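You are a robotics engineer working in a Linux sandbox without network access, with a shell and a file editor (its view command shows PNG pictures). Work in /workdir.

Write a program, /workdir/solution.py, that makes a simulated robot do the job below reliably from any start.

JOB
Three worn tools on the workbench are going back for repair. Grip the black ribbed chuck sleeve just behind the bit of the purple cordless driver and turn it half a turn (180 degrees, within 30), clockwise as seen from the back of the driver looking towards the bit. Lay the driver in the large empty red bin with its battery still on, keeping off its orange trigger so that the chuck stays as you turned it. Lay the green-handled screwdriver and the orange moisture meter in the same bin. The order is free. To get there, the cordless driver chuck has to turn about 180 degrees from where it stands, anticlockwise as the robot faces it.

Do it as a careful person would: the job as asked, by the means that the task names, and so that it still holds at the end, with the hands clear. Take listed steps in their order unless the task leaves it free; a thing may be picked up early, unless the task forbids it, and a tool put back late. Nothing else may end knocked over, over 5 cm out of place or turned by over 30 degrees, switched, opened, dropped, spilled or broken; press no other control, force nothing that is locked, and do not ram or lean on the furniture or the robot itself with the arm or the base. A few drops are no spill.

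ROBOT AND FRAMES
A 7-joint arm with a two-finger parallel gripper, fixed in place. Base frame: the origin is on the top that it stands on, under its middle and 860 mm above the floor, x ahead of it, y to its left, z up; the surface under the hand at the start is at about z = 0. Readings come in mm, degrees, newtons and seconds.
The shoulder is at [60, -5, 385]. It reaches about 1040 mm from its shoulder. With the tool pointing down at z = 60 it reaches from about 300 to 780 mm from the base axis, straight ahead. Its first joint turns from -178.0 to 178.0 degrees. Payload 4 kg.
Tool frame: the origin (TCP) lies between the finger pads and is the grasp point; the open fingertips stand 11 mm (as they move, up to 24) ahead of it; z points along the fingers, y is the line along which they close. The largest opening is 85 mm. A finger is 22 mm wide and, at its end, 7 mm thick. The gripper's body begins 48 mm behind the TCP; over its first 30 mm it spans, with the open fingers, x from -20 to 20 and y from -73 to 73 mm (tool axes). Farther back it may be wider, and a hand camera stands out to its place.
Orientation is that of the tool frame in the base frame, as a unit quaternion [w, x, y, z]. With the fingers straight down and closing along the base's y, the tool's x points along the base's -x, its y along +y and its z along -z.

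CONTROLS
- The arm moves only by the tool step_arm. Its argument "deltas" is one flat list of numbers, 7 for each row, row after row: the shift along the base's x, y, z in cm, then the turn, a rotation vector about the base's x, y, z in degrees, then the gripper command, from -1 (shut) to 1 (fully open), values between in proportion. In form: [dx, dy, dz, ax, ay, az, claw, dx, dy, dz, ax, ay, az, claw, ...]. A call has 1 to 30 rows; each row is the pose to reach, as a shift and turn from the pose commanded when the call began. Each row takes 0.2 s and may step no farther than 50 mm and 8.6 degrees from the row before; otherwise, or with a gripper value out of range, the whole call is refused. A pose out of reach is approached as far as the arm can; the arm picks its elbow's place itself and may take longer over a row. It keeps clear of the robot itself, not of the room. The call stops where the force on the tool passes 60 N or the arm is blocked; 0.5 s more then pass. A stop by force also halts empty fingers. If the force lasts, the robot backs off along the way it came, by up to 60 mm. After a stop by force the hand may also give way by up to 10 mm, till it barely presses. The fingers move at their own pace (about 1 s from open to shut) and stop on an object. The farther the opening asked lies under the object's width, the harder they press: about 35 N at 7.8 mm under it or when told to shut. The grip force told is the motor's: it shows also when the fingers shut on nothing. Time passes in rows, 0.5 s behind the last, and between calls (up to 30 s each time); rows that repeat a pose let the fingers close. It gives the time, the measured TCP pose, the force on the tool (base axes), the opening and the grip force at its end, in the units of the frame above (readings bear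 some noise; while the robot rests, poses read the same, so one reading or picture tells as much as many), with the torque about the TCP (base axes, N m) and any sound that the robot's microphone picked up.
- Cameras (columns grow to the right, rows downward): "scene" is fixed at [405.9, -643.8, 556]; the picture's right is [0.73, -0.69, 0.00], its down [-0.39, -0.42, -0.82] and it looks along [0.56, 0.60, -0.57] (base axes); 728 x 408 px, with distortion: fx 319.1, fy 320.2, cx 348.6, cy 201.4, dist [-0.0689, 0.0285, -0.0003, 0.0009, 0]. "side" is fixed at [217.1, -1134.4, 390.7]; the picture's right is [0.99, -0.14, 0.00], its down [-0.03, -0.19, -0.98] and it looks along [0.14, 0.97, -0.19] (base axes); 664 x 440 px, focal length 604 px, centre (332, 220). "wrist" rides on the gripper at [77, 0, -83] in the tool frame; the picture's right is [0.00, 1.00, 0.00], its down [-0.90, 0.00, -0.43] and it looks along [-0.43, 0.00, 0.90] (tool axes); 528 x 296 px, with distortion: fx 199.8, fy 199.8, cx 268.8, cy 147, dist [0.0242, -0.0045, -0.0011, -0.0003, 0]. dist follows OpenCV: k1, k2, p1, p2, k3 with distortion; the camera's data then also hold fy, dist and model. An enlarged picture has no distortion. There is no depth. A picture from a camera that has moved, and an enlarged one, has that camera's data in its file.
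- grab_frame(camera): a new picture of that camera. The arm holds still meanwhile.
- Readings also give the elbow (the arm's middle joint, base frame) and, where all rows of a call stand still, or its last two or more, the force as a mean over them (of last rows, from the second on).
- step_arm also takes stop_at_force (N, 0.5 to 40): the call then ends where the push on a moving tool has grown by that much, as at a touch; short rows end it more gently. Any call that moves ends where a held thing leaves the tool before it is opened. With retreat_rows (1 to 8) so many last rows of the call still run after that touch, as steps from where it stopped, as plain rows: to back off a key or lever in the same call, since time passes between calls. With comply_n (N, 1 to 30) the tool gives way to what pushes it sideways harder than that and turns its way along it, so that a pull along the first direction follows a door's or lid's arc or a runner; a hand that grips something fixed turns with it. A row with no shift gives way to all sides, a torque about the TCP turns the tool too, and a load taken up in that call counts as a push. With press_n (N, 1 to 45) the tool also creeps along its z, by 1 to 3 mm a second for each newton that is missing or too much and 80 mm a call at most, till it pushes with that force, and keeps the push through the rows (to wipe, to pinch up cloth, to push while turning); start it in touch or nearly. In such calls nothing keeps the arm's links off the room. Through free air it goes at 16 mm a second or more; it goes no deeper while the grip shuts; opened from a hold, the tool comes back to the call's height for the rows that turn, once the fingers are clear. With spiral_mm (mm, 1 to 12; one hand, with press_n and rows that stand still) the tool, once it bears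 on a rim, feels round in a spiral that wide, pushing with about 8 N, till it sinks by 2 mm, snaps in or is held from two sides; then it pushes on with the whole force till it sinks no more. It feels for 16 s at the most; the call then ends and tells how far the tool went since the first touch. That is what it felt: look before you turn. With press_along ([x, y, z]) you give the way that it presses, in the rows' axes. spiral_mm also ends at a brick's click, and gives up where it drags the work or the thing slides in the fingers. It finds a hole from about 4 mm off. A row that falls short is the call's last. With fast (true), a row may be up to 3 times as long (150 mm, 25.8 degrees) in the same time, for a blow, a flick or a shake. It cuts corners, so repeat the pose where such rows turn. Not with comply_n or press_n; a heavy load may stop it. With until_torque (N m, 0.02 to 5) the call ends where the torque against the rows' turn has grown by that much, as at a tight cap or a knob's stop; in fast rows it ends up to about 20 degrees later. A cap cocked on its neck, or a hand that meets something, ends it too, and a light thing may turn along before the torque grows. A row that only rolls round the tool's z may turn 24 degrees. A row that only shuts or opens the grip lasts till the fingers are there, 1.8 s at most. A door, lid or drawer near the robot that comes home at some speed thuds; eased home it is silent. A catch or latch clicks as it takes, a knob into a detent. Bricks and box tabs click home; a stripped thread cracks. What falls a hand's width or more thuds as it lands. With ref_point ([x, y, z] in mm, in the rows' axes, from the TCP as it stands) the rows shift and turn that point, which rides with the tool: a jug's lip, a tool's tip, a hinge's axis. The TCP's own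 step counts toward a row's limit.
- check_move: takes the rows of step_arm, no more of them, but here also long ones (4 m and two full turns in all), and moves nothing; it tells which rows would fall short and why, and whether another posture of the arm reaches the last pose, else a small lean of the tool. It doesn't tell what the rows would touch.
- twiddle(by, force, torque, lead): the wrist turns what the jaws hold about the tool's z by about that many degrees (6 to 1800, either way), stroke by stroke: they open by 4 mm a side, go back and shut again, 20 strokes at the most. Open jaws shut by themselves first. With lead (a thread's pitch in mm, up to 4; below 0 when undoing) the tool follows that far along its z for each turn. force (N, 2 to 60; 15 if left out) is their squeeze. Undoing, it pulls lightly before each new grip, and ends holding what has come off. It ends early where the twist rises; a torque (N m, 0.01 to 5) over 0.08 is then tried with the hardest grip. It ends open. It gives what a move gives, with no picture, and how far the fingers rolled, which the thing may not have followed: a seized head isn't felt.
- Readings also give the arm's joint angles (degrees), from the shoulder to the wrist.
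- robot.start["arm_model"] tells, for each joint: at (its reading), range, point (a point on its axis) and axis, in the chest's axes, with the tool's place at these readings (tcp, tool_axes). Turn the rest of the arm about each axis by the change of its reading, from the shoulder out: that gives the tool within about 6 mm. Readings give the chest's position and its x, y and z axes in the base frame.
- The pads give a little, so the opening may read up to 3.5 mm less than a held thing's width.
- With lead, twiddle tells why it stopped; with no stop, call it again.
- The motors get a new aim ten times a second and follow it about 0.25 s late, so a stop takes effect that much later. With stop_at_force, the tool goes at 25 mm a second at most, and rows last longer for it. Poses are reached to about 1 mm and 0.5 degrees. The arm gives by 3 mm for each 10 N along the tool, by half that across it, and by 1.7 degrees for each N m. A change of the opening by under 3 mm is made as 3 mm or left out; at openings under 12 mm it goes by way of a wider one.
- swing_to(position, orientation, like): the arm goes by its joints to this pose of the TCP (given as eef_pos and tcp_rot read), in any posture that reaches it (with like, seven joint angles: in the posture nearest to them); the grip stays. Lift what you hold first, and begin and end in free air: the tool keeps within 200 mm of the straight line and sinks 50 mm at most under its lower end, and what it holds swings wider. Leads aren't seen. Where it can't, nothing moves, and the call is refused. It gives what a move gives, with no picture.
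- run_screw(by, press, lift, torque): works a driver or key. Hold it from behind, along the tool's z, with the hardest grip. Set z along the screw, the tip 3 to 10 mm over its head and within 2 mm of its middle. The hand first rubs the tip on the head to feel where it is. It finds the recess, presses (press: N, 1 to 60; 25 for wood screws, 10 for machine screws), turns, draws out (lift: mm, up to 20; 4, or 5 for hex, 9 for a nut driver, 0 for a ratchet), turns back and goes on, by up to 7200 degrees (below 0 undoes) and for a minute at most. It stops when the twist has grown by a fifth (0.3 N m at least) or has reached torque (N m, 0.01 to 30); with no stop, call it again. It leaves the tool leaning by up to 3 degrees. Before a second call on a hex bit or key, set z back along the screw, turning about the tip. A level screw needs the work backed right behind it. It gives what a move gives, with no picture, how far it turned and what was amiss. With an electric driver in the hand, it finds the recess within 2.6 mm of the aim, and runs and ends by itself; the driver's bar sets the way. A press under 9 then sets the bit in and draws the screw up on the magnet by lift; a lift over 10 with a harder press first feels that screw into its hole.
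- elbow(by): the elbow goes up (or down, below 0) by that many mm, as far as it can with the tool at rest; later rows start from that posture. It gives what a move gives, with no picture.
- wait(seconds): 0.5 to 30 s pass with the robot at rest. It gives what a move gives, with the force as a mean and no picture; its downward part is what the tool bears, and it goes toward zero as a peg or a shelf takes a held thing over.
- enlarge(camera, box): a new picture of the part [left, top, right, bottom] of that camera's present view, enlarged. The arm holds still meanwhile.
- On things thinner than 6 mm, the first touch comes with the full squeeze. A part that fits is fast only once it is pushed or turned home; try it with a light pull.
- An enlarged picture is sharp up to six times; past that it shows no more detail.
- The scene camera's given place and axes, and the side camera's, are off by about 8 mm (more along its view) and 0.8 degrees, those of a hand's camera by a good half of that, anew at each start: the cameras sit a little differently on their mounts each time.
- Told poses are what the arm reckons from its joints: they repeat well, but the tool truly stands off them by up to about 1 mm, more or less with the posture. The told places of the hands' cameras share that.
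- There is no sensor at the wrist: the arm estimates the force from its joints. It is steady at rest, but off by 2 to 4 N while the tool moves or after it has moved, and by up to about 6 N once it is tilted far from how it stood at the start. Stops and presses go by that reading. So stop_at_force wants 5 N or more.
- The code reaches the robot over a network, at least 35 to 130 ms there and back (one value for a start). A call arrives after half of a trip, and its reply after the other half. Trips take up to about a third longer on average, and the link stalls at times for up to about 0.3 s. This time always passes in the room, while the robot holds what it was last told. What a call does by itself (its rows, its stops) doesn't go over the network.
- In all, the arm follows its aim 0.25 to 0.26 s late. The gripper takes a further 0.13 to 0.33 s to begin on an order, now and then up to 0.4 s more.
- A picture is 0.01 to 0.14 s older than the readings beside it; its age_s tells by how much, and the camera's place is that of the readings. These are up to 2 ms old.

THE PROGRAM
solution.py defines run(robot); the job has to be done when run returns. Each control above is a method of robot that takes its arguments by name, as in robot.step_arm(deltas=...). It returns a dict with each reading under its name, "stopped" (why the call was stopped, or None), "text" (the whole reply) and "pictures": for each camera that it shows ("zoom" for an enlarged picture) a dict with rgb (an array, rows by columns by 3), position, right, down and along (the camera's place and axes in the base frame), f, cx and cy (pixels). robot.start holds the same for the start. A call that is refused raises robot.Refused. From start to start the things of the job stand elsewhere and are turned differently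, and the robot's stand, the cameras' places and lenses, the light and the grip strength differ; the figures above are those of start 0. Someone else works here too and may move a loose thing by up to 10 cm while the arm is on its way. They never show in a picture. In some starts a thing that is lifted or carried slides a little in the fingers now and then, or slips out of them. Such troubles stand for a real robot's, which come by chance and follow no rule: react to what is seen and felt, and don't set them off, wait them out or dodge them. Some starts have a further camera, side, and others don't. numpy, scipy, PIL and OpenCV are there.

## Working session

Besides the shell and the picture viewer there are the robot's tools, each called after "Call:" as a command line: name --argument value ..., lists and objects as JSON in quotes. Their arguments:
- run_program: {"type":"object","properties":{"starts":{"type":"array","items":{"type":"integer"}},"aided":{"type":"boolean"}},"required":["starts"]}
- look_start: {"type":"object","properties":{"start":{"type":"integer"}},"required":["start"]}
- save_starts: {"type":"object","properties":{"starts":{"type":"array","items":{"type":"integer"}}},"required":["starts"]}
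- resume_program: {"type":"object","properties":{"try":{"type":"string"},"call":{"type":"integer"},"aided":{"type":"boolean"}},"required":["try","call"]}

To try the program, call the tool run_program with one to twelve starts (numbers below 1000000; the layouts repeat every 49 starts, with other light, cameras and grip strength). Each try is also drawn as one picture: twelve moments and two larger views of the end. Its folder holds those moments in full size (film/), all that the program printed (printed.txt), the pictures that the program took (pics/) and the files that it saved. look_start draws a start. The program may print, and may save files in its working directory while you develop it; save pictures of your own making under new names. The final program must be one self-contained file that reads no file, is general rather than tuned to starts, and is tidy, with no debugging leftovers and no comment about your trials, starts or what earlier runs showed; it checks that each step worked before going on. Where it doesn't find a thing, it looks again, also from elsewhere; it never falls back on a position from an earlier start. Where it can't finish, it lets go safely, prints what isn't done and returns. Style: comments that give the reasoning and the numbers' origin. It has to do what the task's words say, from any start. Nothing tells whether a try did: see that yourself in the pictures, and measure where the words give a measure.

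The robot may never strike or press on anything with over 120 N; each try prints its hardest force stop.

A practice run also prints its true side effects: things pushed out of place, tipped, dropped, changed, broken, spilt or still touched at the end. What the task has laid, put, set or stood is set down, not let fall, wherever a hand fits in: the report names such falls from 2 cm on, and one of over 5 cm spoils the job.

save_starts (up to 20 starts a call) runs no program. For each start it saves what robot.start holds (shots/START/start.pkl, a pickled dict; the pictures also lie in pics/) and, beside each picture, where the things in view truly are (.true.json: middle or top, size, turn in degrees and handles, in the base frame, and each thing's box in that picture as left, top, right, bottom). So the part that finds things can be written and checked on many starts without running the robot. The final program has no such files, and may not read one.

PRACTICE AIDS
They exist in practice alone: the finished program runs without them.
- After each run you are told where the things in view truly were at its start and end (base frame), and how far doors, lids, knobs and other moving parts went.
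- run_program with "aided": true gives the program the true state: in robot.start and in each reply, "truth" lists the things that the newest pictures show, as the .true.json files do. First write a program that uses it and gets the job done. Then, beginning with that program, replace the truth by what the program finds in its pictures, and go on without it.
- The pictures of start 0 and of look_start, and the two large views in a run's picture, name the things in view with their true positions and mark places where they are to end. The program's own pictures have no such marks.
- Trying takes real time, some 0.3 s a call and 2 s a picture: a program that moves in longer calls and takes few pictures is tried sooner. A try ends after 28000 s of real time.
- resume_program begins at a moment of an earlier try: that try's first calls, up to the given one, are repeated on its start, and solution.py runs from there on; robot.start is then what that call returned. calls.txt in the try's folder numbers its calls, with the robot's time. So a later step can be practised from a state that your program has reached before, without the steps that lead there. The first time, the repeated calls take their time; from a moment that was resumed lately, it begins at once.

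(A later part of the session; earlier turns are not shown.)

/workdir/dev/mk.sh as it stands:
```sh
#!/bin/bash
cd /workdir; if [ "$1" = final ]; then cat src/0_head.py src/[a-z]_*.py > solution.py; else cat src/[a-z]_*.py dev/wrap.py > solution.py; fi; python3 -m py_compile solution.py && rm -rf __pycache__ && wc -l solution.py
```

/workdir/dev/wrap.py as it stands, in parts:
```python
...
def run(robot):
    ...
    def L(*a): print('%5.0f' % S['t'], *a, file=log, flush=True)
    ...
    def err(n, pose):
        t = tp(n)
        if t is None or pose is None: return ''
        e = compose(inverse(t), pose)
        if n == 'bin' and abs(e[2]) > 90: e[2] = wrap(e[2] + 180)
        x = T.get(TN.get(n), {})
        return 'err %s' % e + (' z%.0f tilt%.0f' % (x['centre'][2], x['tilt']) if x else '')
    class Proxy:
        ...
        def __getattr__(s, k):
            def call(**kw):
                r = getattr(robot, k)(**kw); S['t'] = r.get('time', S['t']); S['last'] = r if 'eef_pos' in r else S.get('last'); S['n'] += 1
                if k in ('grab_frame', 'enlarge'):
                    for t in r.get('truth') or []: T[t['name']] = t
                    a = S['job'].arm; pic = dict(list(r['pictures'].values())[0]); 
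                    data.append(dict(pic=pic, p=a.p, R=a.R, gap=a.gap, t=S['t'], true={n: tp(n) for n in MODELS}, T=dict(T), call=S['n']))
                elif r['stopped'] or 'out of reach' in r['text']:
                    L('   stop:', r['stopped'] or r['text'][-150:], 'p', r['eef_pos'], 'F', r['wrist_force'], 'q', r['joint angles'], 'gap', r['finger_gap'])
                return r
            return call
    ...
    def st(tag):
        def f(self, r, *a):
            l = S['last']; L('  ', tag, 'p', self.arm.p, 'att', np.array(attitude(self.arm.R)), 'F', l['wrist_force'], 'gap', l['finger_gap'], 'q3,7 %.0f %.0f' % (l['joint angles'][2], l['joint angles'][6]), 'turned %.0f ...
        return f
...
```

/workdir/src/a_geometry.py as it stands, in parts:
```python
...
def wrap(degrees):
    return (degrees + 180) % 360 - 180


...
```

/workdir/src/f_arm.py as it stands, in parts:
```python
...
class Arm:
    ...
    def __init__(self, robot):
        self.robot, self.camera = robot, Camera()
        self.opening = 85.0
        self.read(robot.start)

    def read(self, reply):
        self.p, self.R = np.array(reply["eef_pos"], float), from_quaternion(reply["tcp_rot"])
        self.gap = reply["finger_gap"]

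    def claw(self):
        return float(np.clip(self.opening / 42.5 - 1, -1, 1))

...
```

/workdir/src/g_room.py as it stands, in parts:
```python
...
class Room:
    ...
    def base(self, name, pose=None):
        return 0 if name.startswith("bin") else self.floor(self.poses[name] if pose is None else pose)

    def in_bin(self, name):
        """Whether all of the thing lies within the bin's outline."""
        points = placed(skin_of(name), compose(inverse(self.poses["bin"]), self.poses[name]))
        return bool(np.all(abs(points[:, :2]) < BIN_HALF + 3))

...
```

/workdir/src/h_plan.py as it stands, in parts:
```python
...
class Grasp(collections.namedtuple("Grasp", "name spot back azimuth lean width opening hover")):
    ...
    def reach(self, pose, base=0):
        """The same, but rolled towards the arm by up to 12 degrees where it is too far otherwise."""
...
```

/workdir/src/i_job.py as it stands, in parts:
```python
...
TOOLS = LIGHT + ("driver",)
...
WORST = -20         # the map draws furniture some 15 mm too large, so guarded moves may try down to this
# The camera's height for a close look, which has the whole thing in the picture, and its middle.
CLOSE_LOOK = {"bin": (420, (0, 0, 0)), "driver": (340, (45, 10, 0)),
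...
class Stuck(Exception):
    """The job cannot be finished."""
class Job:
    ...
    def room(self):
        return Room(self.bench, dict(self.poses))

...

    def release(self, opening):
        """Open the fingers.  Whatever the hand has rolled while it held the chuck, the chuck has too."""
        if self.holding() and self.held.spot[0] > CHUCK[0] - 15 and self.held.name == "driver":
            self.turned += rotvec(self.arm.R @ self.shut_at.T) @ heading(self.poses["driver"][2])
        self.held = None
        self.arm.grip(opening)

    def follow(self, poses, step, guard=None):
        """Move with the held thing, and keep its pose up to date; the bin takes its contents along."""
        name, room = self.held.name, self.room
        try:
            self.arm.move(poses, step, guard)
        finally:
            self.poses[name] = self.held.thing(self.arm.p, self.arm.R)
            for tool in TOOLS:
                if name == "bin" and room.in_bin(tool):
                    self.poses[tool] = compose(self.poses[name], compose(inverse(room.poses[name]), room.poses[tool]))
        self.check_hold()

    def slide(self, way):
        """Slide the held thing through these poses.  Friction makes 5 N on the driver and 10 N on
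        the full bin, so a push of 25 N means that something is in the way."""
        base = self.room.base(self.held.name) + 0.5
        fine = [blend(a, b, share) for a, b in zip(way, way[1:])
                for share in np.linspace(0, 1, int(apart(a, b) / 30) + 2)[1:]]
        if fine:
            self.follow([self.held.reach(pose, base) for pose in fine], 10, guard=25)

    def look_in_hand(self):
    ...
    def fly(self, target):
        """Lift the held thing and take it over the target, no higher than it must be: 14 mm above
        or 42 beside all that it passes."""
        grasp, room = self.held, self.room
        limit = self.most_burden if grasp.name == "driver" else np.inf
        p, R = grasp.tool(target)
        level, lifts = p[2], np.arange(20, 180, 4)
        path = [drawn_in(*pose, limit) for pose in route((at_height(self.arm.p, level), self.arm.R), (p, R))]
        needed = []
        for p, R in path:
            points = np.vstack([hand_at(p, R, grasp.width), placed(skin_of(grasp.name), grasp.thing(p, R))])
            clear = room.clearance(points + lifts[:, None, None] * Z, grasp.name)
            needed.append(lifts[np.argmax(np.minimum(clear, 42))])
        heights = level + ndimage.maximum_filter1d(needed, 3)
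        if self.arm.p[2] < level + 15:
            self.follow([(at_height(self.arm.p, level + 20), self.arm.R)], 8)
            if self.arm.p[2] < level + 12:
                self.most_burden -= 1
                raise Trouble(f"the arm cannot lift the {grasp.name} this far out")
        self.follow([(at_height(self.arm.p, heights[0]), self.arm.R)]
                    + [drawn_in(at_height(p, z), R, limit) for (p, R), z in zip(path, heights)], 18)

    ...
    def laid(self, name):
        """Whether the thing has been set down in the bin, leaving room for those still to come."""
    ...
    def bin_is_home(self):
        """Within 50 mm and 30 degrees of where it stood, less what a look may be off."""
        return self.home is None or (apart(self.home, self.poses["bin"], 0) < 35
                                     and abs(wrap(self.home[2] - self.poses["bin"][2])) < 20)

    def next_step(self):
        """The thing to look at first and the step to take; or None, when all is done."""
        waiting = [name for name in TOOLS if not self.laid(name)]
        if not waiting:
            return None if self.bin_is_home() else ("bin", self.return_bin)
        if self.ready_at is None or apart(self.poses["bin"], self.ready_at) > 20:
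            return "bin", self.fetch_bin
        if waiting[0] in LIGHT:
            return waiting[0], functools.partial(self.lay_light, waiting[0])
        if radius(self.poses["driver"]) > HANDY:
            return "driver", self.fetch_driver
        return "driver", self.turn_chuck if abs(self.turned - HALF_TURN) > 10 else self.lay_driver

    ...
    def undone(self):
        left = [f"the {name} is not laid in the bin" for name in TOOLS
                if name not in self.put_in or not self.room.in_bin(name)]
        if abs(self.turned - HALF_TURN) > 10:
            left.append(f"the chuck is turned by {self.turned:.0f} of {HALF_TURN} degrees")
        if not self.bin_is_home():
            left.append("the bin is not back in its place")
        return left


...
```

```bash
cd /workdir && python3 - <<'E'
import re
p='src/f_arm.py'; s=open(p).read()
s=s.replace('''        self.opening = 85.0
        self.read(robot.start)
''','''        self.opening = 85.0
        self.popped = False         # the sound of a push fit coming apart
        self.read(robot.start)
''')
s=s.replace('''        self.gap = reply["finger_gap"]

''','''        self.gap = reply["finger_gap"]
        self.popped |= any("heard" in line and "pop" in line for line in reply.get("text", "").splitlines())

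''')
open(p,'w').write(s)
p='src/i_job.py'; s=open(p).read()
s=s.replace('''# The camera's height for''','''CREEP = 0.6         # mm a row, or 3 mm/s: the battery is only a push fit, and a jerky slide tugs it off
# The camera's height for''')
s=s.replace('''        base = self.room.base(self.held.name) + 0.5
''','''        name, room = self.held.name, self.room
        with_driver = name == "driver" or (name == "bin" and room.in_bin("driver"))
''')
s=s.replace('''            self.follow([self.held.reach(pose, base) for pose in fine], 10, guard=25)
''','''            self.follow([self.held.reach(pose, room.base(name) + 0.5) for pose in fine],
                        CREEP if with_driver else 10, guard=25)
''')
s=s.replace('''        limit = self.most_burden if grasp.name == "driver" else np.inf
''','''        limit = self.most_burden if grasp.name == "driver" else np.inf
        self.check_battery()
''')
s=s.replace('''    def release(self, opening):''','''    def check_battery(self):
        """Without its battery the driver would hang askew in the hand, so it is left lying."""
        if self.arm.popped:
            raise Stuck("the battery was heard coming off the driver")

    def release(self, opening):''')
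s=s.replace('''        waiting = [name for name in TOOLS if not self.laid(name)]
''','''        self.check_battery()
        waiting = [name for name in TOOLS if not self.laid(name)]
''')
s=s.replace('''        if not self.bin_is_home():
            left.append(''','''        if self.arm.popped:
            left.append("the battery is off")
        if not self.bin_is_home():
            left.append(''')
open(p,'w').write(s)
p='dev/wrap.py'; s=open(p).read()
s=s.replace('''                if k in ('grab_frame', 'enlarge'):
                    for t in r.get('truth') or []: T[t['name']] = t
''','''                for t in r.get('truth') or []: T[t['name']] = t
                for line in r['text'].split('\\n'):
                    if 'heard' in line: L('   HEARD', line, '#%d' % S['n'])
                if k in ('grab_frame', 'enlarge'):
''')
s=s.replace("""'turned %.0f' % self.turned if self.turned > 3 else '')""","""'M', l['moment'], 'turned %.0f true %s' % (self.turned, T.get('cordless driver chuck', {}).get('now')) if self.turned > 3 else '', err(self.held.name, self.poses[self.held.name]) if self.held else '')""")
open(p,'w').write(s)
E
dev/mk.sh; ls runs | tail -5; sed -n 1,12p runs/012_start0/calls.txt
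```

```text
1861 solution.py
021_start3
022_start11
022_start3
022_start4
022_start8
1 1.4 s step_arm
2 9.2 s swing_to
3 10.2 s step_arm
4 10.3 s grab_frame
5 15.6 s step_arm
6 15.7 s grab_frame
7 18.7 s step_arm
8 18.8 s grab_frame
9 21.9 s step_arm
10 22.0 s grab_frame
11 25.0 s step_arm
12 25.0 s grab_frame
```

Call:
run_program --starts '[0,4,7,11]' --aided true

```text
start 0: the program ran to its end; ended at 466 s after 174 calls; force stops 0; side effects: none; picture: runs/023_start0/film.png
truly, at the start (base frame, mm): cordless driver chuck middle [537.0, 400.0, 34.0], turned to -0.0 degrees (shut 0.0, open 360.0); cross screwdriver middle [290.0, -85.0, 15.0], turned 23.0 degrees; bad parts bin top [772.0, -6.0, 4.0], turned 172.0 degrees; cordless driver middle [635.0, 467.0, 34.0], turned 180.0 degrees; moisture meter middle [608.0, 275.0, 14.0], turned -115.0 degrees; moisture meter power switch middle [571.0, 292.0, 44.0], turned to -0.0 degrees (shut 0.0, open 50.0); pine block middle [190.0, 170.0, 19.0], turned 1.0 degrees; cordless driver direction switch middle [640.0, 354.0, 40.0], turned to 0.0 degrees (shut 0.0, open 50.0); treated block middle [190.0, 280.0, 19.0], turned 1.0 degrees; cordless driver trigger middle [610.0, 449.0, 34.0], slid to -0.0 (shut 0.0, open 8.0); battery pack middle [270.0, 500.0, 84.0], turned 0.0 degrees; black screw middle [820.0, 205.0, 102.0], slid to 0.0 (shut 0.0, open 25.0)
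truly, at the end (base frame, mm): cordless driver chuck middle [808.0, 58.0, 38.0], turned to 178.0 degrees (shut 0.0, open 360.0); cross screwdriver middle [788.0, -113.0, 19.0], turned -143.0 degrees; bad parts bin top [751.0, -18.0, 4.0], turned 172.0 degrees; cordless driver middle [701.0, 8.0, 38.0], turned -10.0 degrees; moisture meter middle [820.0, 2.0, 18.0], turned 100.0 degrees; cordless driver trigger middle [728.0, 22.0, 38.0], slid to -0.0 (shut 0.0, open 8.0); battery pack middle [676.0, -111.0, 38.0], turned -10.0 degrees; cordless driver direction switch middle [715.0, 120.0, 44.0], turned to 0.0 degrees (shut 0.0, open 50.0); parts bin middle [751.0, -18.0, 35.0], turned 172.0 degrees; moisture meter power switch middle [861.0, 9.0, 48.0], turned to -0.0 degrees (shut 0.0, open 50.0); black screw middle [820.0, 205.0, 102.0], slid to 0.0 (shut 0.0, open 25.0); brass screw middle [880.0, 205.0, 102.0], slid to 0.0 (shut 0.0, open 25.0); first nail middle [830.0, 275.0, 102.0], slid to 0.0 (shut 0.0, open 25.0); second nail middle [910.0, 275.0, 102.0], slid to 0.0 (shut 0.0, open 25.0)
truly, parts that move: cordless driver chuck turns from 0 (shut) to 360 (open) degrees: -0 at the start, -0.4 to 178 on the way, 178 at the end; moisture meter power switch turns from 0 (shut) to 50 (open) degrees: -0 at the start, -0 to -0 on the way, -0 at the end; cordless driver direction switch turns from 0 (shut) to 50 (open) degrees: 0 at the start, 0 to 0 on the way, 0 at the end; cordless driver trigger slides from 0 (shut) to 8 (open) mm: -0 at the start, -0 to -0 on the way, -0 at the end; black screw slides from 0 (shut) to 25 (open) mm: 0 at the start, 0 to 0 on the way, 0 at the end; first nail slides from 0 (shut) to 25 (open) mm: 0 at the start, 0 to 0 on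 the way, 0 at the end; brass screw slides from 0 (shut) to 25 (open) mm: 0 at the start, 0 to 0 on the way, 0 at the end; zinc screw slides from 0 (shut) to 25 (open) mm: 0 at the start, 0 to 0 on the way, 0 at the end
Looking again: the bin does not show under the hand as it should.
Done: the chuck is turned and all three tools lie in the bin.

start 4: the program ran to its end; ended at 590 s after 235 calls; force stops 0; side effects: none; picture: runs/023_start4/film.png
truly, at the start (base frame, mm): cordless driver chuck middle [637.0, 400.0, 34.0], turned to -0.0 degrees (shut 0.0, open 360.0); cross screwdriver middle [590.0, 11.0, 15.0], turned 76.0 degrees; bad parts bin top [892.0, 0.0, 4.0], turned 74.0 degrees; cordless driver middle [735.0, 467.0, 34.0], turned 180.0 degrees; moisture meter middle [555.0, 208.0, 14.0], turned -140.0 degrees
truly, at the end (base frame, mm): cordless driver chuck middle [806.0, 64.0, 38.0], turned to 179.1 degrees (shut 0.0, open 360.0); cross screwdriver middle [958.0, 63.0, 19.0], turned 130.0 degrees; bad parts bin top [882.0, 1.0, 4.0], turned 75.0 degrees; cordless driver middle [848.0, -47.0, 38.0], turned 76.0 degrees; moisture meter middle [884.0, 63.0, 18.0], turned -151.0 degrees; cordless driver direction switch middle [737.0, -26.0, 44.0], turned to 0.0 degrees (shut 0.0, open 50.0); cordless driver trigger middle [836.0, -19.0, 38.0], slid to -0.0 (shut 0.0, open 8.0); moisture meter power switch middle [864.0, 99.0, 48.0], turned to -0.0 degrees (shut 0.0, open 50.0); parts bin middle [882.0, 1.0, 35.0], turned 75.0 degrees; black screw middle [920.0, 205.0, 102.0], slid to 0.0 (shut 0.0, open 25.0); battery pack middle [965.0, -81.0, 38.0], turned 76.0 degrees; brass screw middle [980.0, 205.0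, 102.0], slid to 0.0 (shut 0.0, open 25.0); first nail middle [930.0, 275.0, 102.0], slid to 0.0 (shut 0.0, open 25.0); zinc screw middle [1040.0, 205.0, 102.0], slid to 0.0 (shut 0.0, open 25.0); second nail middle [1010.0, 275.0, 102.0], slid to 0.0 (shut 0.0, open 25.0)
truly, parts that move: cordless driver chuck turns from 0 (shut) to 360 (open) degrees: -0 at the start, -0.8 to 179.1 on the way, 179.1 at the end; moisture meter power switch turns from 0 (shut) to 50 (open) degrees: -0 at the start, -0 to -0 on the way, -0 at the end; black screw slides from 0 (shut) to 25 (open) mm: 0 at the start, 0 to 0 on the way, 0 at the end; first nail slides from 0 (shut) to 25 (open) mm: 0 at the start, 0 to 0 on the way, 0 at the end; cordless driver direction switch turns from 0 (shut) to 50 (open) degrees: 0 at the start, 0 to 0 on the way, 0 at the end; brass screw slides from 0 (shut) to 25 (open) mm: 0 at the start, 0 to 0 on the way, 0 at the end; zinc screw slides from 0 (shut) to 25 (open) mm: 0 at the start, 0 to 0 on the way, 0 at the end; second nail slides from 0 (shut) to 25 (open) mm: 0 at the start, 0 to 0 on the way, 0 at the end
Looking again: the meter does not show under the hand as it should.
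Done: the chuck is turned and all three tools lie in the bin.

start 7: the program ran to its end; ended at 221 s after 131 calls; force stops 0; side effects: none; picture: runs/023_start7/film.png
truly, at the start (base frame, mm): cordless driver chuck middle [637.0, 400.0, 34.0], turned to -0.0 degrees (shut 0.0, open 360.0); cross screwdriver middle [355.0, 13.0, 15.0], turned 161.0 degrees; bad parts bin top [919.0, -11.0, 4.0], turned -109.0 degrees; cordless driver middle [735.0, 467.0, 34.0], turned 180.0 degrees; moisture meter middle [568.0, 185.0, 14.0], turned -20.0 degrees; moisture meter power switch middle [554.0, 147.0, 44.0], turned to -0.0 degrees (shut 0.0, open 50.0)
truly, at the end (base frame, mm): cordless driver chuck middle [637.0, 400.0, 34.0], turned to -0.0 degrees (shut 0.0, open 360.0); cross screwdriver middle [355.0, 13.0, 15.0], turned 161.0 degrees; bad parts bin top [919.0, -11.0, 4.0], turned -109.0 degrees; cordless driver middle [735.0, 467.0, 34.0], turned 180.0 degrees; moisture meter middle [491.0, 150.0, 14.0], turned -18.0 degrees; parts bin middle [919.0, -11.0, 35.0], turned -109.0 degrees; black screw middle [920.0, 205.0, 102.0], slid to 0.0 (shut 0.0, open 25.0); brass screw middle [980.0, 205.0, 102.0], slid to 0.0 (shut 0.0, open 25.0); zinc screw middle [1040.0, 205.0, 102.0], slid to 0.0 (shut 0.0, open 25.0); first nail middle [930.0, 275.0, 102.0], slid to 0.0 (shut 0.0, open 25.0); second nail middle [1010.0, 275.0, 102.0], slid to 0.0 (shut 0.0, open 25.0); moisture meter power switch middle [478.0, 112.0, 44.0], turned to -0.0 degrees (shut 0.0, open 50.0); green deck screw middle [1100.0, 205.0, 77.0], slid to 24.5 (shut 0.0, open 25.0)
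truly, parts that move: cordless driver chuck turns from 0 (shut) to 360 (open) degrees: -0 at the start, -0 to -0 on the way, -0 at the end; moisture meter power switch turns from 0 (shut) to 50 (open) degrees: -0 at the start, -0 to -0 on the way, -0 at the end; black screw slides from 0 (shut) to 25 (open) mm: 0 at the start, 0 to 0 on the way, 0 at the end; cordless driver direction switch turns from 0 (shut) to 50 (open) degrees: 0 at the start, 0 to 0 on the way, 0 at the end; brass screw slides from 0 (shut) to 25 (open) mm: 0 at the start, 0 to 0 on the way, 0 at the end; zinc screw slides from 0 (shut) to 25 (open) mm: 0 at the start, 0 to 0 on the way, 0 at the end; second nail slides from 0 (shut) to 25 (open) mm: 0 at the start, 0 to 0 on the way, 0 at the end; first nail slides from 0 (shut) to 25 (open) mm: 0 at the start, 0 to 0 on the way, 0 at the end
Looking again: the meter does not show under the hand as it should.
Looking again: the arm stopped at [807. -44. 295.]: the pose was out of reach.
Looking again: the arm stopped at [806. -47. 294.]: the pose was out of reach.
Looking again: the arm stopped at [806. -46. 294.]: the pose was out of reach.
Looking again: the arm stopped at [807. -47. 294.]: the pose was out of reach.
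Looking again: the arm stopped at [804. -47. 294.]: the pose was out of reach.
Looking again: the arm stopped at [804. -47. 293.]: the pose was out of reach.
Looking again: the arm stopped at [804. -46. 293.]: the pose was out of reach.
Looking again: the arm stopped at [805. -47. 294.]: the pose was out of reach.
Looking again: the arm stopped at [806. -46. 294.]: the pose was out of reach.
Looking again: the arm stopped at [806. -44. 295.]: the pose was out of reach.
Looking again: the arm stopped at [806. -47. 294.]: the pose was out of reach.
Looking again: the arm stopped at [805. -46. 294.]: the pose was out of reach.
Looking again: the arm stopped at [805. -46. 294.]: the pose was out of reach.
Looking again: the arm stopped at [806. -47. 294.]: the pose was out of reach.
Giving up: too many steps went wrong.
Not done: the screwdriver is not laid in the bin; the meter is not laid in the bin; the driver is not laid in the bin; the chuck is turned by 0 of 180 degrees.

start 11: the program ran to its end; ended at 561 s after 200 calls; force stops 0; side effects: none; picture: runs/023_start11/film.png
truly, at the start (base frame, mm): cordless driver chuck middle [637.0, 400.0, 34.0], turned to -0.0 degrees (shut 0.0, open 360.0); cross screwdriver middle [410.0, -84.0, 15.0], turned 10.0 degrees; bad parts bin top [835.0, -32.0, 4.0], turned 89.0 degrees; cordless driver middle [735.0, 467.0, 34.0], turned 180.0 degrees; moisture meter middle [500.0, 307.0, 14.0], turned -150.0 degrees
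truly, at the end (base frame, mm): cordless driver chuck middle [734.0, 8.0, 38.0], turned to 179.0 degrees (shut 0.0, open 360.0); cross screwdriver middle [877.0, 43.0, 19.0], turned 145.0 degrees; bad parts bin top [820.0, -39.0, 4.0], turned 90.0 degrees; cordless driver middle [801.0, -90.0, 38.0], turned 90.0 degrees; moisture meter middle [807.0, 23.0, 18.0], turned -137.0 degrees; cordless driver direction switch middle [688.0, -95.0, 44.0], turned to 0.0 degrees (shut 0.0, open 50.0); cordless driver trigger middle [783.0, -65.0, 38.0], slid to -0.0 (shut 0.0, open 8.0); moisture meter power switch middle [779.0, 53.0, 48.0], turned to -0.0 degrees (shut 0.0, open 50.0); parts bin middle [820.0, -39.0, 35.0], turned 90.0 degrees; battery pack middle [923.0, -94.0, 38.0], turned 90.0 degrees; black screw middle [920.0, 205.0, 102.0], slid to 0.0 (shut 0.0, open 25.0); brass screw middle [980.0, 205.0, 102.0], slid to 0.0 (shut 0.0, open 25.0); first nail middle [930.0, 275.0, 102.0], slid to 0.0 (shut 0.0, open 25.0); zinc screw middle [1040.0, 205.0, 102.0], slid to 0.0 (shut 0.0, open 25.0)
truly, parts that move: cordless driver chuck turns from 0 (shut) to 360 (open) degrees: -0 at the start, -0.5 to 179 on the way, 179 at the end; black screw slides from 0 (shut) to 25 (open) mm: 0 at the start, 0 to 0 on the way, 0 at the end; cordless driver direction switch turns from 0 (shut) to 50 (open) degrees: 0 at the start, 0 to 0 on the way, 0 at the end; moisture meter power switch turns from 0 (shut) to 50 (open) degrees: -0 at the start, -0 to -0 on the way, -0 at the end; first nail slides from 0 (shut) to 25 (open) mm: 0 at the start, 0 to 0 on the way, 0 at the end; brass screw slides from 0 (shut) to 25 (open) mm: 0 at the start, 0 to 0 on the way, 0 at the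 end; zinc screw slides from 0 (shut) to 25 (open) mm: 0 at the start, 0 to 0 on the way, 0 at the end; second nail slides from 0 (shut) to 25 (open) mm: 0 at the start, 0 to 0 on the way, 0 at the end
Looking again: the screwdriver does not show under the hand as it should.
Looking again: the bin does not show under the hand as it should.
Done: the chuck is turned and all three tools lie in the bin.
```

```bash
cd /workdir && cut -c1-230 runs/023_start7/log.txt | head -50; echo; cut -c1-250 runs/023_start0/log.txt
```

```text
    0 SURVEY #0
   10      see bin pic 0 [924.   -8.3  72.9] err [-4.1  3.8  1.9]
   10      see driver pic 0 None 
   14      see driver pic 1 None 
   21      see driver pic 2 [ 746.4  487.4 -180. ] err [ 2.6 -2.4  0. ] z34 tilt90
   56      see screwdriver pic 13 [407.3  -5.5 159.7] err [ 0.8 -0.3 -1.3] z15 tilt0
   56      see meter pic 13 [567.3 185.5  69.8] err [ 0.2  0.9 -0.2] z14 tilt0
   56 INSPECT #30 screwdriver
   75      see meter pic 14 [567.7 186.9  71.3] err [1.7 0.9 1.3] z14 tilt0
   75      see screwdriver pic 14 [406.7  -4.8 159.7] err [ 1.6 -0.7 -1.3] z15 tilt0
   75 INSPECT #33 meter
   80      see meter pic 15 [566.9 185.6  70.5] err [0.2 1.2 0.5] z14 tilt0
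   80 INSPECT #37 driver
   84      see driver pic 16 [ 747.9  485.1 -180. ] err [ 1.1 -0.1  0. ] z34 tilt90
   84 INSPECT #40 bin
   88      see bin pic 17 [916.6  -9.5  71.9] err [-0.7 -2.8  0.9]
   88 mount [ 1.2 -1.2 -4.1] [-0.  -0.3  0.2] edge [-0. -1.] 153.22380483861136
   88 WORK PLACE 42.29067701405559 [706.6   4.5  71.9] [0] 4s
   88 CARRY #42 score 15 meter spot [8 0] az 0 lean 0 open 76 way 1 to [566.9 185.6  70.5] target [506.9 215.6  70.5]
  122      see meter pic 18 [519.7 145.6  71.3] err [-2.3 -0.6  1.3] z14 tilt0
  122   TROUBLE the meter does not show under the hand as it should
  122 LET_GO #45
  124 INSPECT #46 bin
  128      see bin pic 19 [917.2 -10.1  71.9] err [-0.3 -2.1  0.9]
  128 INSPECT #49 meter
  132      see meter pic 20 [519.2 148.7  70.2] err [0.3 1.  0.2] z14 tilt0
  136      see meter pic 21 [518.5 148.9  71.3] err [0.3 1.8 1.3] z14 tilt0
  136 CARRY #56 score 11 meter spot [8 0] az 0 lean 0 open 76 way 1 to [518.5 148.9  71.3] target [488.5 148.9  71.3]
  143      see meter pic 22 [519.  147.2  70. ] err [-1.1  0.6 -0. ] z14 tilt0
  147    shut p [522.3 154.9  25.3] att [69.8  0.  -0. ] F [-0.5, -2.2, 0.5] gap 56.1 q3,7 22 -97 M [0.31, -0.04, 0.03]  err [-1.1  0.6 -0. ] z14 tilt0
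  147      see meter pic 23 [519.  147.2  70. ] err [-1.1  0.6 -0. ] z14 tilt0
  147    slide p [522.3 154.9  25.3] att [69.8  0.  -0. ] F [-0.5, -2.2, 0.5] gap 56.1 q3,7 22 -97 M [0.31, -0.04, 0.03]  err [-1.1  0.6 -0. ] z14 tilt0
  150    fly p [491.9 156.1  45.5] att [71.  -0.2 -0.1] F [1.0, -0.7, -3.0] gap 56.1 q3,7 21 -96 M [0.08, 0.19, -0.07]  err [-1.1  0.9  0.2] z34 tilt0
  150      see meter pic 24 [488.8 148.2  71. ] err [-1.1  0.9 -0. ] z34 tilt0
  154    lower p [492.5 157.1  25.3] att [71.4  0.2  0. ] F [0.4, -1.1, 0.4] gap 56.1 q3,7 20 -95 M [0.28, 0.05, 0.04]  err [-3.4  2.2 -0.6] z14 tilt0
  156    release p [492.5 157.1  25.2] att [71.4  0.1  0.1] F [0.4, -1.1, 0.6] gap 70.4 q3,7 20 -95 M [0.11, 0.11, -0.06]  
  159 INSPECT #71 meter
  163      see meter pic 25 [489.6 151.   72.7] err [0.5 1.7 0.7] z14 tilt0
  163 INSPECT #74 bin
  167      see bin pic 26 [918.   -9.9  71.9] err [-0.7 -1.3  0.9]
  167 DRAG #77 score 25 bin spot [-40. 168.] az 180 lean 0 open 30 way 2 to [706.6   4.5  71.9] target None
  170    stop: s allow a turn about the tool's z of: [0.0, -350.0]
chest position: [-0.2, 0.1, 384.8]
chest axes: [[1.0, 0.0, 0.0], [0.0, 1.0, 0.0], [0.0, 0.0, 1.0]] p [807.7, -44.6, 286.9] F [-0.5, -0.9, -0.6] q [21.9, 73.7, 97.2, 47.8, 96.0, -86.0, -175.2] gap 30.3
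  170    stop: s allow a turn about the tool's z of: [0.0, -350.0]
chest position: [-0.2, 0.1, 384.8]
chest axes: [[1.0, 0.0, 0.0], [0.0, 1.0, 0.0], [0.0, 0.0, 1.0]] p [807.4, -43.5, 295.1] F [0.4, -0.9, -0.6] q [21.7, 73.0, 97.2, 46.9, 96.5, -86.6, -175.8] gap 30.3
  170   TROUBLE the arm stopped at [807. -44. 295.]: the pose was out of reach
  170 LET_GO #79
  170 INSPECT #79 bin

    0 SURVEY #0
   10      see bin pic 0 [771.3  -4.8 172.2] err [ 0.8 -1.1  0.2]
   10      see driver pic 0 [ 652.1  488.2 -180. ] err [-3.1 -3.2  0. ] z34 tilt90
   47      see screwdriver pic 11 [ 238.6 -104.8   24.2] err [1.4 1.8 1.2] z15 tilt0
   47      see meter pic 11 [607.6 276.9 -25.5] err [-1.2  1.5 -0.5] z14 tilt0
   47 INSPECT #26 screwdriver
   74      see screwdriver pic 12 [ 237.6 -107.    22.1] err [-0.4  0.2 -0.9] z15 tilt0
   74 INSPECT #31 meter
   85      see driver pic 13 [ 650.3  487.1 -179.7] err [-1.3 -2.1  0.3] z34 tilt90
   85      see meter pic 13 [606.9 275.5 -25.5] err [-1.2  0.  -0.5] z14 tilt0
   85 INSPECT #36 driver
   88      see driver pic 14 [ 649.1  486.  -180. ] err [-0.1 -1.   0. ] z34 tilt90
   88 INSPECT #39 bin
   92      see bin pic 15 [771.5  -3.3 172.7] err [ 0.8 -2.6  0.7]
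   92 mount [ 3.8  1.6 -0.9] [0.3 0.1 0.2] edge [-0. -1.] 154.1630041589547
   92 WORK PLACE 44.6362544175555 [701.5 -31.3 172.7] [5] 8s
   92 DRAG #41 score 24 bin spot [148.   93.3] az 90 lean 0 open 30 way 2 to [701.5 -31.3 172.7] target None
  127      see bin pic 16 [772.   -3.  172.4] err [ 0.5 -3.   0.4]
  131    shut p [613.  -75.8  75.8] att [-97.7  -0.2  -0.2] F [1.2, 0.3, 0.4] gap 4.0 q3,7 37 -59 M [-0.12, 0.26, 0.06]  err [-0.2 -2.8  0.7]
  135    slide p [ 541.9 -103.7   76. ] att [-97.5   0.2   0. ] F [0.2, 0.7, -1.6] gap 4.0 q3,7 36 -48 M [-0.05, 0.19, -0.02]  err [-0.5 -1.9  0.7]
  137    release p [ 542.6 -104.    76.4] att [-97.5   0.2   0. ] F [-0.3, 1.0, -1.0] gap 30.1 q3,7 36 -48 M [-0.21, 0.03, 0.05]  
  137 INSPECT #48 bin
  144      see meter pic 17 [608.2 278.2 -22.9] err [-1.2  3.   2.1] z14 tilt0
  144      see bin pic 17 [699.3 -31.  172.2] err [ 2.  -1.8  0.2]
  144 INSPECT #51 screwdriver
  151      see screwdriver pic 18 [ 236.4 -107.1   21.9] err [-1.5  0.6 -1.1] z15 tilt0
  151 CARRY #54 score 22 screwdriver spot [15  0] az 0 lean -13 open 54 way 1 to [ 236.4 -107.1   21.9] target [ 785.   -90.2 -142.8]
  160      see screwdriver pic 19 [ 236.4 -107.1   21.9] err [-1.5  0.6 -1.1] z15 tilt0
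  165    shut p [ 252.4 -101.1   29. ] att [ 21.8 -13.1  -0. ] F [-0.6, 0.5, 0.0] gap 33.5 q3,7 10 38 M [-0.03, 0.01, -0.01]  err [-1.5  0.6 -1.1] z15 tilt0
  165      see screwdriver pic 20 [ 237.1 -106.8   21.9] err [-0.7  0.6 -1.1] z15 tilt0
  165    slide p [ 252.4 -101.1   29. ] att [ 21.8 -13.1  -0. ] F [-0.6, 0.5, 0.0] gap 33.5 q3,7 10 38 M [-0.03, 0.01, -0.01]  err [-0.7  0.6 -1.1] z15 tilt0
  177    fly p [772.2 -98.6 106. ] att [-142.8  -12.9   -0.1] F [-1.5, 2.2, -1.0] gap 33.5 q3,7 39 -108 M [-0.22, -0.09, 0.04]  err [-2.3 -0.7 -0.7] z92 tilt0
  177      see screwdriver pic 21 [ 786.   -86.7 -142.2] err [-4.2 -2.1 -0.2] z92 tilt0
  177      see bin pic 21 [699.  -33.2 172.2] err [2.  0.5 0.2]
  183    lower p [ 772.  -102.    33.5] att [-143.6  -13.     0.1] F [0.1, -0.6, 4.0] gap 33.5 q3,7 36 -107 M [-0.16, 0.34, 0.12]  err [-3.3 -1.3 -0.1] z19 tilt0
  185    release p [ 771.2 -101.3   31.7] att [-143.6  -13.     0.1] F [0.1, 2.3, -1.9] gap 46.5 q3,7 36 -107 M [-0.37, 0.09, -0.01]  
  187 INSPECT #70 bin
  195      see screwdriver pic 22 [ 783.3  -93.6 -142.4] err [-0.5 -0.2  0.6] z19 tilt0
  195      see meter pic 22 [608.2 278.2 -22.3] err [-1.2  3.   2.7] z14 tilt0
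  195      see bin pic 22 [699.3 -31.4 172.7] err [ 2.  -1.4  0.7]
  195 INSPECT #73 meter
  199      see driver pic 23 [ 649.9  487.5 -180. ] err [-0.9 -2.5  0. ] z34 tilt90
  199      see meter pic 23 [607.2 276.2 -25. ] err [-1.2  0.8  0. ] z14 tilt0
  199 CARRY #76 score 20 meter spot [24  0] az 180 lean 13 open 76 way 1 to [607.2 276.2 -25. ] target [ 769.   -12.8 -168.3]
  207      see meter pic 24 [609.5 277.6 -24.4] err [0.3 3.  0.6] z14 tilt0
  212    shut p [633.5 266.9  24.8] att [155.5  12.7   0.1] F [-1.2, 0.3, -2.4] gap 56.1 q3,7 -33 125 M [-0.04, 0.03, -0.17]  err [ 1.2  1.2 -0.4] z14 tilt0
  212      see meter pic 25 [610.3 279.3 -24.2] err [ 1.2  3.1 -0.2] z14 tilt0
  212    slide p [633.5 266.9  24.8] att [155.5  12.7   0.1] F [-1.2, 0.3, -2.4] gap 56.1 q3,7 -33 125 M [-0.04, 0.03, -0.17]  err [ 1.2  3.1 -0.2] z14 tilt0
  222    fly p [742.1 -16.6 109. ] att [11.3 13.1 -0.1] F [0.1, -0.3, -3.5] gap 56.1 q3,7 -1 16 M [-0.06, 0.11, -0.17]  err [ 1.   0.9 -0.4] z98 tilt0
  222      see meter pic 26 [ 767.8  -12.8 -167.1] err [1.4 0.6 0.9] z98 tilt0
  222      see bin pic 26 [699.  -33.6 172.7] err [1.9 0.9 0.7]
  228    lower p [743.8 -16.2  28.8] att [ 9.9 13.   0.1] F [-1.1, -0.4, 1.1] gap 56.1 q3,7 -1 16 M [0.12, 0.3, -0.15]  err [0.8 0.6 1.4] z18 tilt0
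  230    release p [743.7 -16.2  28. ] att [ 9.9 13.1  0.1] F [0.7, 1.1, -1.2] gap 70.4 q3,7 -1 16 M [-0.3, 0.33, -0.12]  
  232 INSPECT #92 bin
  234      see screwdriver pic 27 [ 784.1  -92.3 -143.7] err [-1.9 -0.7 -0.7] z19 tilt0
  234      see meter pic 27 [ 770.7  -11.6 -170.1] err [-0.7 -0.2 -0.1] z18 tilt0
  234      see bin pic 27 [699.3 -31.4 172.7] err [ 2.  -1.4  0.7]
  234 INSPECT #94 driver
  239      see driver pic 28 [ 649.9  486.  -180. ] err [-0.9 -1.   0. ] z34 tilt90
  239 DRAG #96 score 25 driver spot [110  85] az 0 lean 0 open 57 way 2 to [ 586.6  437.1 -180. ] target None
  245      see driver pic 29 [ 652.   488.1 -180. ] err [-3.  -3.1  0. ] z34 tilt90
  250    shut p [541.8 401.2  41.8] att [-179.9    0.     0.1] F [-2.0, -2.1, -1.7] gap 37.5 q3,7 -36 117 M [-0.25, -0.05, -0.15]  err [-0.9 -1.   0. ] z34 tilt90
  280    slide p [479.2 356.3  42.3] att [179.8  -0.3  -0.2] F [3.2, 3.4, -1.0] gap 38.1 q3,7 -34 107 M [-0.02, 0.27, -0.41]  err [ 0.8 -0.8  0.6] z34 tilt90
  282    release p [479.  354.6  42.3] att [179.8  -0.    0.1] F [-0.2, 0.2, -0.4] gap 57.4 q3,7 -34 107 M [-0.06, 0.14, -0.23]  
  282 INSPECT #107 driver
  288      see driver pic 30 [ 587.5  440.2 -180. ] err [ 0.4 -1.2  0.6] z34 tilt90
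  288 TURN_CHUCK #110
  292      see driver pic 31 [587.1 440.5 179.5] err [ 0.8 -1.5  0. ] z34 tilt90
  299    shut p [476.9 352.4  40.8] att [-0.5 -0.  30.1] F [-1.1, 1.6, 0.0] gap 40.3 q3,7 -29 -0 M [-0.09, 0.08, -0.19]  err [ 0.8 -1.5  0. ] z34 tilt90
  304    release p [476.  360.9  41.7] att [ -0.6   0.2 -30.2] F [1.2, 1.0, -2.3] gap 57.7 q3,7 24 -48 M [-0.51, 0.28, -0.31] turned 60 true 63.4 
  309    shut p [476.  352.1  40.6] att [-0.8 -0.2 30.1] F [-1.2, -2.4, -1.3] gap 38.4 q3,7 -29 1 M [0.4, 0.17, -0.26] turned 60 true 62.5 err [-0.3 -2.5  0.6] z34 tilt90
  315    release p [476.1 359.7  40.8] att [ -1.1   0.1 -30.3] F [0.2, 0.7, -0.6] gap 57.4 q3,7 25 -47 M [-0.18, 0.11, -0.22] turned 120 true 120.5 
  320    shut p [476.8 352.8  40.3] att [-0.2  0.2 30. ] F [-1.0, -0.8, -0.2] gap 40.3 q3,7 -29 2 M [-0.23, 0.2, -0.21] turned 120 true 119.7 err [-0.3 -2.5  0.6] z34 tilt90
  325    release p [476.3 361.   41.4] att [ -0.3   0.2 -29.5] F [0.5, -0.4, 0.6] gap 57.7 q3,7 25 -47 M [0.14, 0.22, -0.23] turned 180 true 178.0 
  327 INSPECT #127 driver
  331      see driver pic 32 [587.1 440.2 179.5] err [-1.4 -1.2  0.6] z34 tilt90
  331 CARRY #130 score 15 driver spot [ 0 -2] az 84 lean 0 open 72 way 7 to [509.1 362.2 179.5] target [627.4 -21.1  -9.3]
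  338      see driver pic 33 [585.2 440.6 179.2] err [ 0.5 -1.5  0.4] z34 tilt90
  344    shut p [585.7 442.3  38.1] att [-96.6  -0.1   0.2] F [4.0, 3.0, 0.4] gap 44.0 q3,7 37 -121 M [-0.32, 0.38, -0.08] turned 180 true 178.0 err [ 0.5 -1.5  0.4] z34 tilt90
  344      see driver pic 34 [587.1 440.5 179. ] err [-1.4 -1.6  0.1] z34 tilt90
  385    slide p [508.  365.7  37.7] att [-96.5  -0.    0.2] F [4.3, 4.6, -1.8] gap 44.0 q3,7 34 -107 M [-0.34, 0.45, 0.0] turned 180 true 178.0 err [-1.5 -0.9 -0.3] z34 tilt90
  400    fly p [628.8 -21.  119.1] att [75.1 -0.1 -0.2] F [0.7, -0.3, -18.2] gap 44.0 q3,7 -7 72 M [0.13, 0.49, -0.15] turned 180 true 178.0 err [-1.  -0.1 -0.1] z115 tilt90
  400      see driver pic 35 [626.4 -17.7  -9.3] err [-2.5  1.  -0.1] z115 tilt90
  400      see bin pic 35 None 
  407    stop: stopped in row 7: the force on the tool changed by as much as was asked; the commanded pose now lies on the row's line, as far along as the tool got p [631.2, -24.4, 42.0] F [-1.2, 0.3, -12.9] q [-5.5, 61.0, -5.4, 78.7, 7.4, 40.4, 72.4
  407    lower p [631.2 -24.4  42. ] att [75.2  0.  -0.2] F [-1.2, 0.3, -12.9] gap 44.0 q3,7 -5 72 M [-0.17, 0.02, 0.22] turned 180 true 178.0 err [-4.6  1.2 -0. ] z38 tilt90
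  410    release p [630.5 -24.6  39.3] att [75.2  0.  -0.2] F [0.4, -0.7, -0.8] gap 58.9 q3,7 -5 72 M [0.07, 0.34, 0.22] turned 180 true 178.0 
  412 INSPECT #152 bin
  415      see screwdriver pic 36 [ 784.3  -92.7 -145. ] err [-1.9 -0.3 -2. ] z19 tilt0
  415      see meter pic 36 [ 771.3  -10.8 -169.9] err [-1.5 -1.   0.1] z18 tilt0
  415      see driver pic 36 [633.7 -21.9  -9.2] err [-0.1  0.3 -0. ] z38 tilt90
  415      see bin pic 36 [700.  -31.1 172.4] err [ 1.2 -1.8  0.4]
  415 DRAG #154 score 21 bin spot [148.   23.3] az 90 lean 0 open 30 way 2 to [755.5 -13.3 172.4] target None
  421      see bin pic 37 None 
  421   TROUBLE the bin does not show under the hand as it should
  421 LET_GO #157
  422 INSPECT #158 bin
  426      see screwdriver pic 38 [ 783.6  -93.  -144.7] err [-1.  -0.4 -1.7] z19 tilt0
  426      see meter pic 38 [ 770.7  -11.6 -170.9] err [-0.7 -0.3 -0.9] z18 tilt0
  426      see driver pic 38 [632.9 -22.1  -8.9] err [-0.8 -0.1  0.2] z38 tilt90
  426      see bin pic 38 [699.3 -31.  172.4] err [ 2.  -1.8  0.4]
  426 DRAG #161 score 21 bin spot [148.   23.3] az 90 lean 0 open 30 way 2 to [755.5 -13.3 172.4] target None
  432      see bin pic 39 None 
  436    shut p [551.1 -34.6  76.5] att [-97.5  -0.1   0.2] F [2.3, 1.2, 0.1] gap 4.0 q3,7 30 -60 M [-0.05, 0.2, -0.13] turned 180 true 178.0 err [ 2.  -1.8  0.4]
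  458    slide p [601.6 -17.5  76.4] att [-97.9   0.   -0.5] F [-7.1, -0.9, 2.0] gap 4.0 q3,7 32 -68 M [-0.15, -0.12, -0.33] turned 180 true 178.0 err [ 0.4 -3.1  0.1]
  461    release p [601.6 -17.5  76.3] att [-98.   -0.1  -0.4] F [-0.8, 0.0, -1.2] gap 30.1 q3,7 32 -68 M [-0.04, -0.07, -0.05] turned 180 true 178.0 
  461 INSPECT #171 bin
  466      see screwdriver pic 40 [ 832.3  -79.  -145.3] err [ 0.5 -0.4 -2.3] z19 tilt0
  466      see meter pic 40 [ 821.4    3.6 -171. ] err [-1.7 -1.3 -1. ] z18 tilt0
  466      see driver pic 40 [683.2  -5.3  -9.8] err [-1.2  1.5 -0. ] z38 tilt90
  466      see bin pic 40 [750.2 -15.5 172.1] err [ 1.2 -2.4  0.1]
  466 END turned 180.3828764464274 true 178.0 home [771.5  -3.3 172.7] {'bin': array([750.2, -15.5, 172.1]), 'driver': array([683.2,  -5.3,  -9.8]), 'screwdriver': array([ 832.3,  -79. , -145.3]), 'meter': array([ 821.4,    3.6, -171. ])} cpu 47
```

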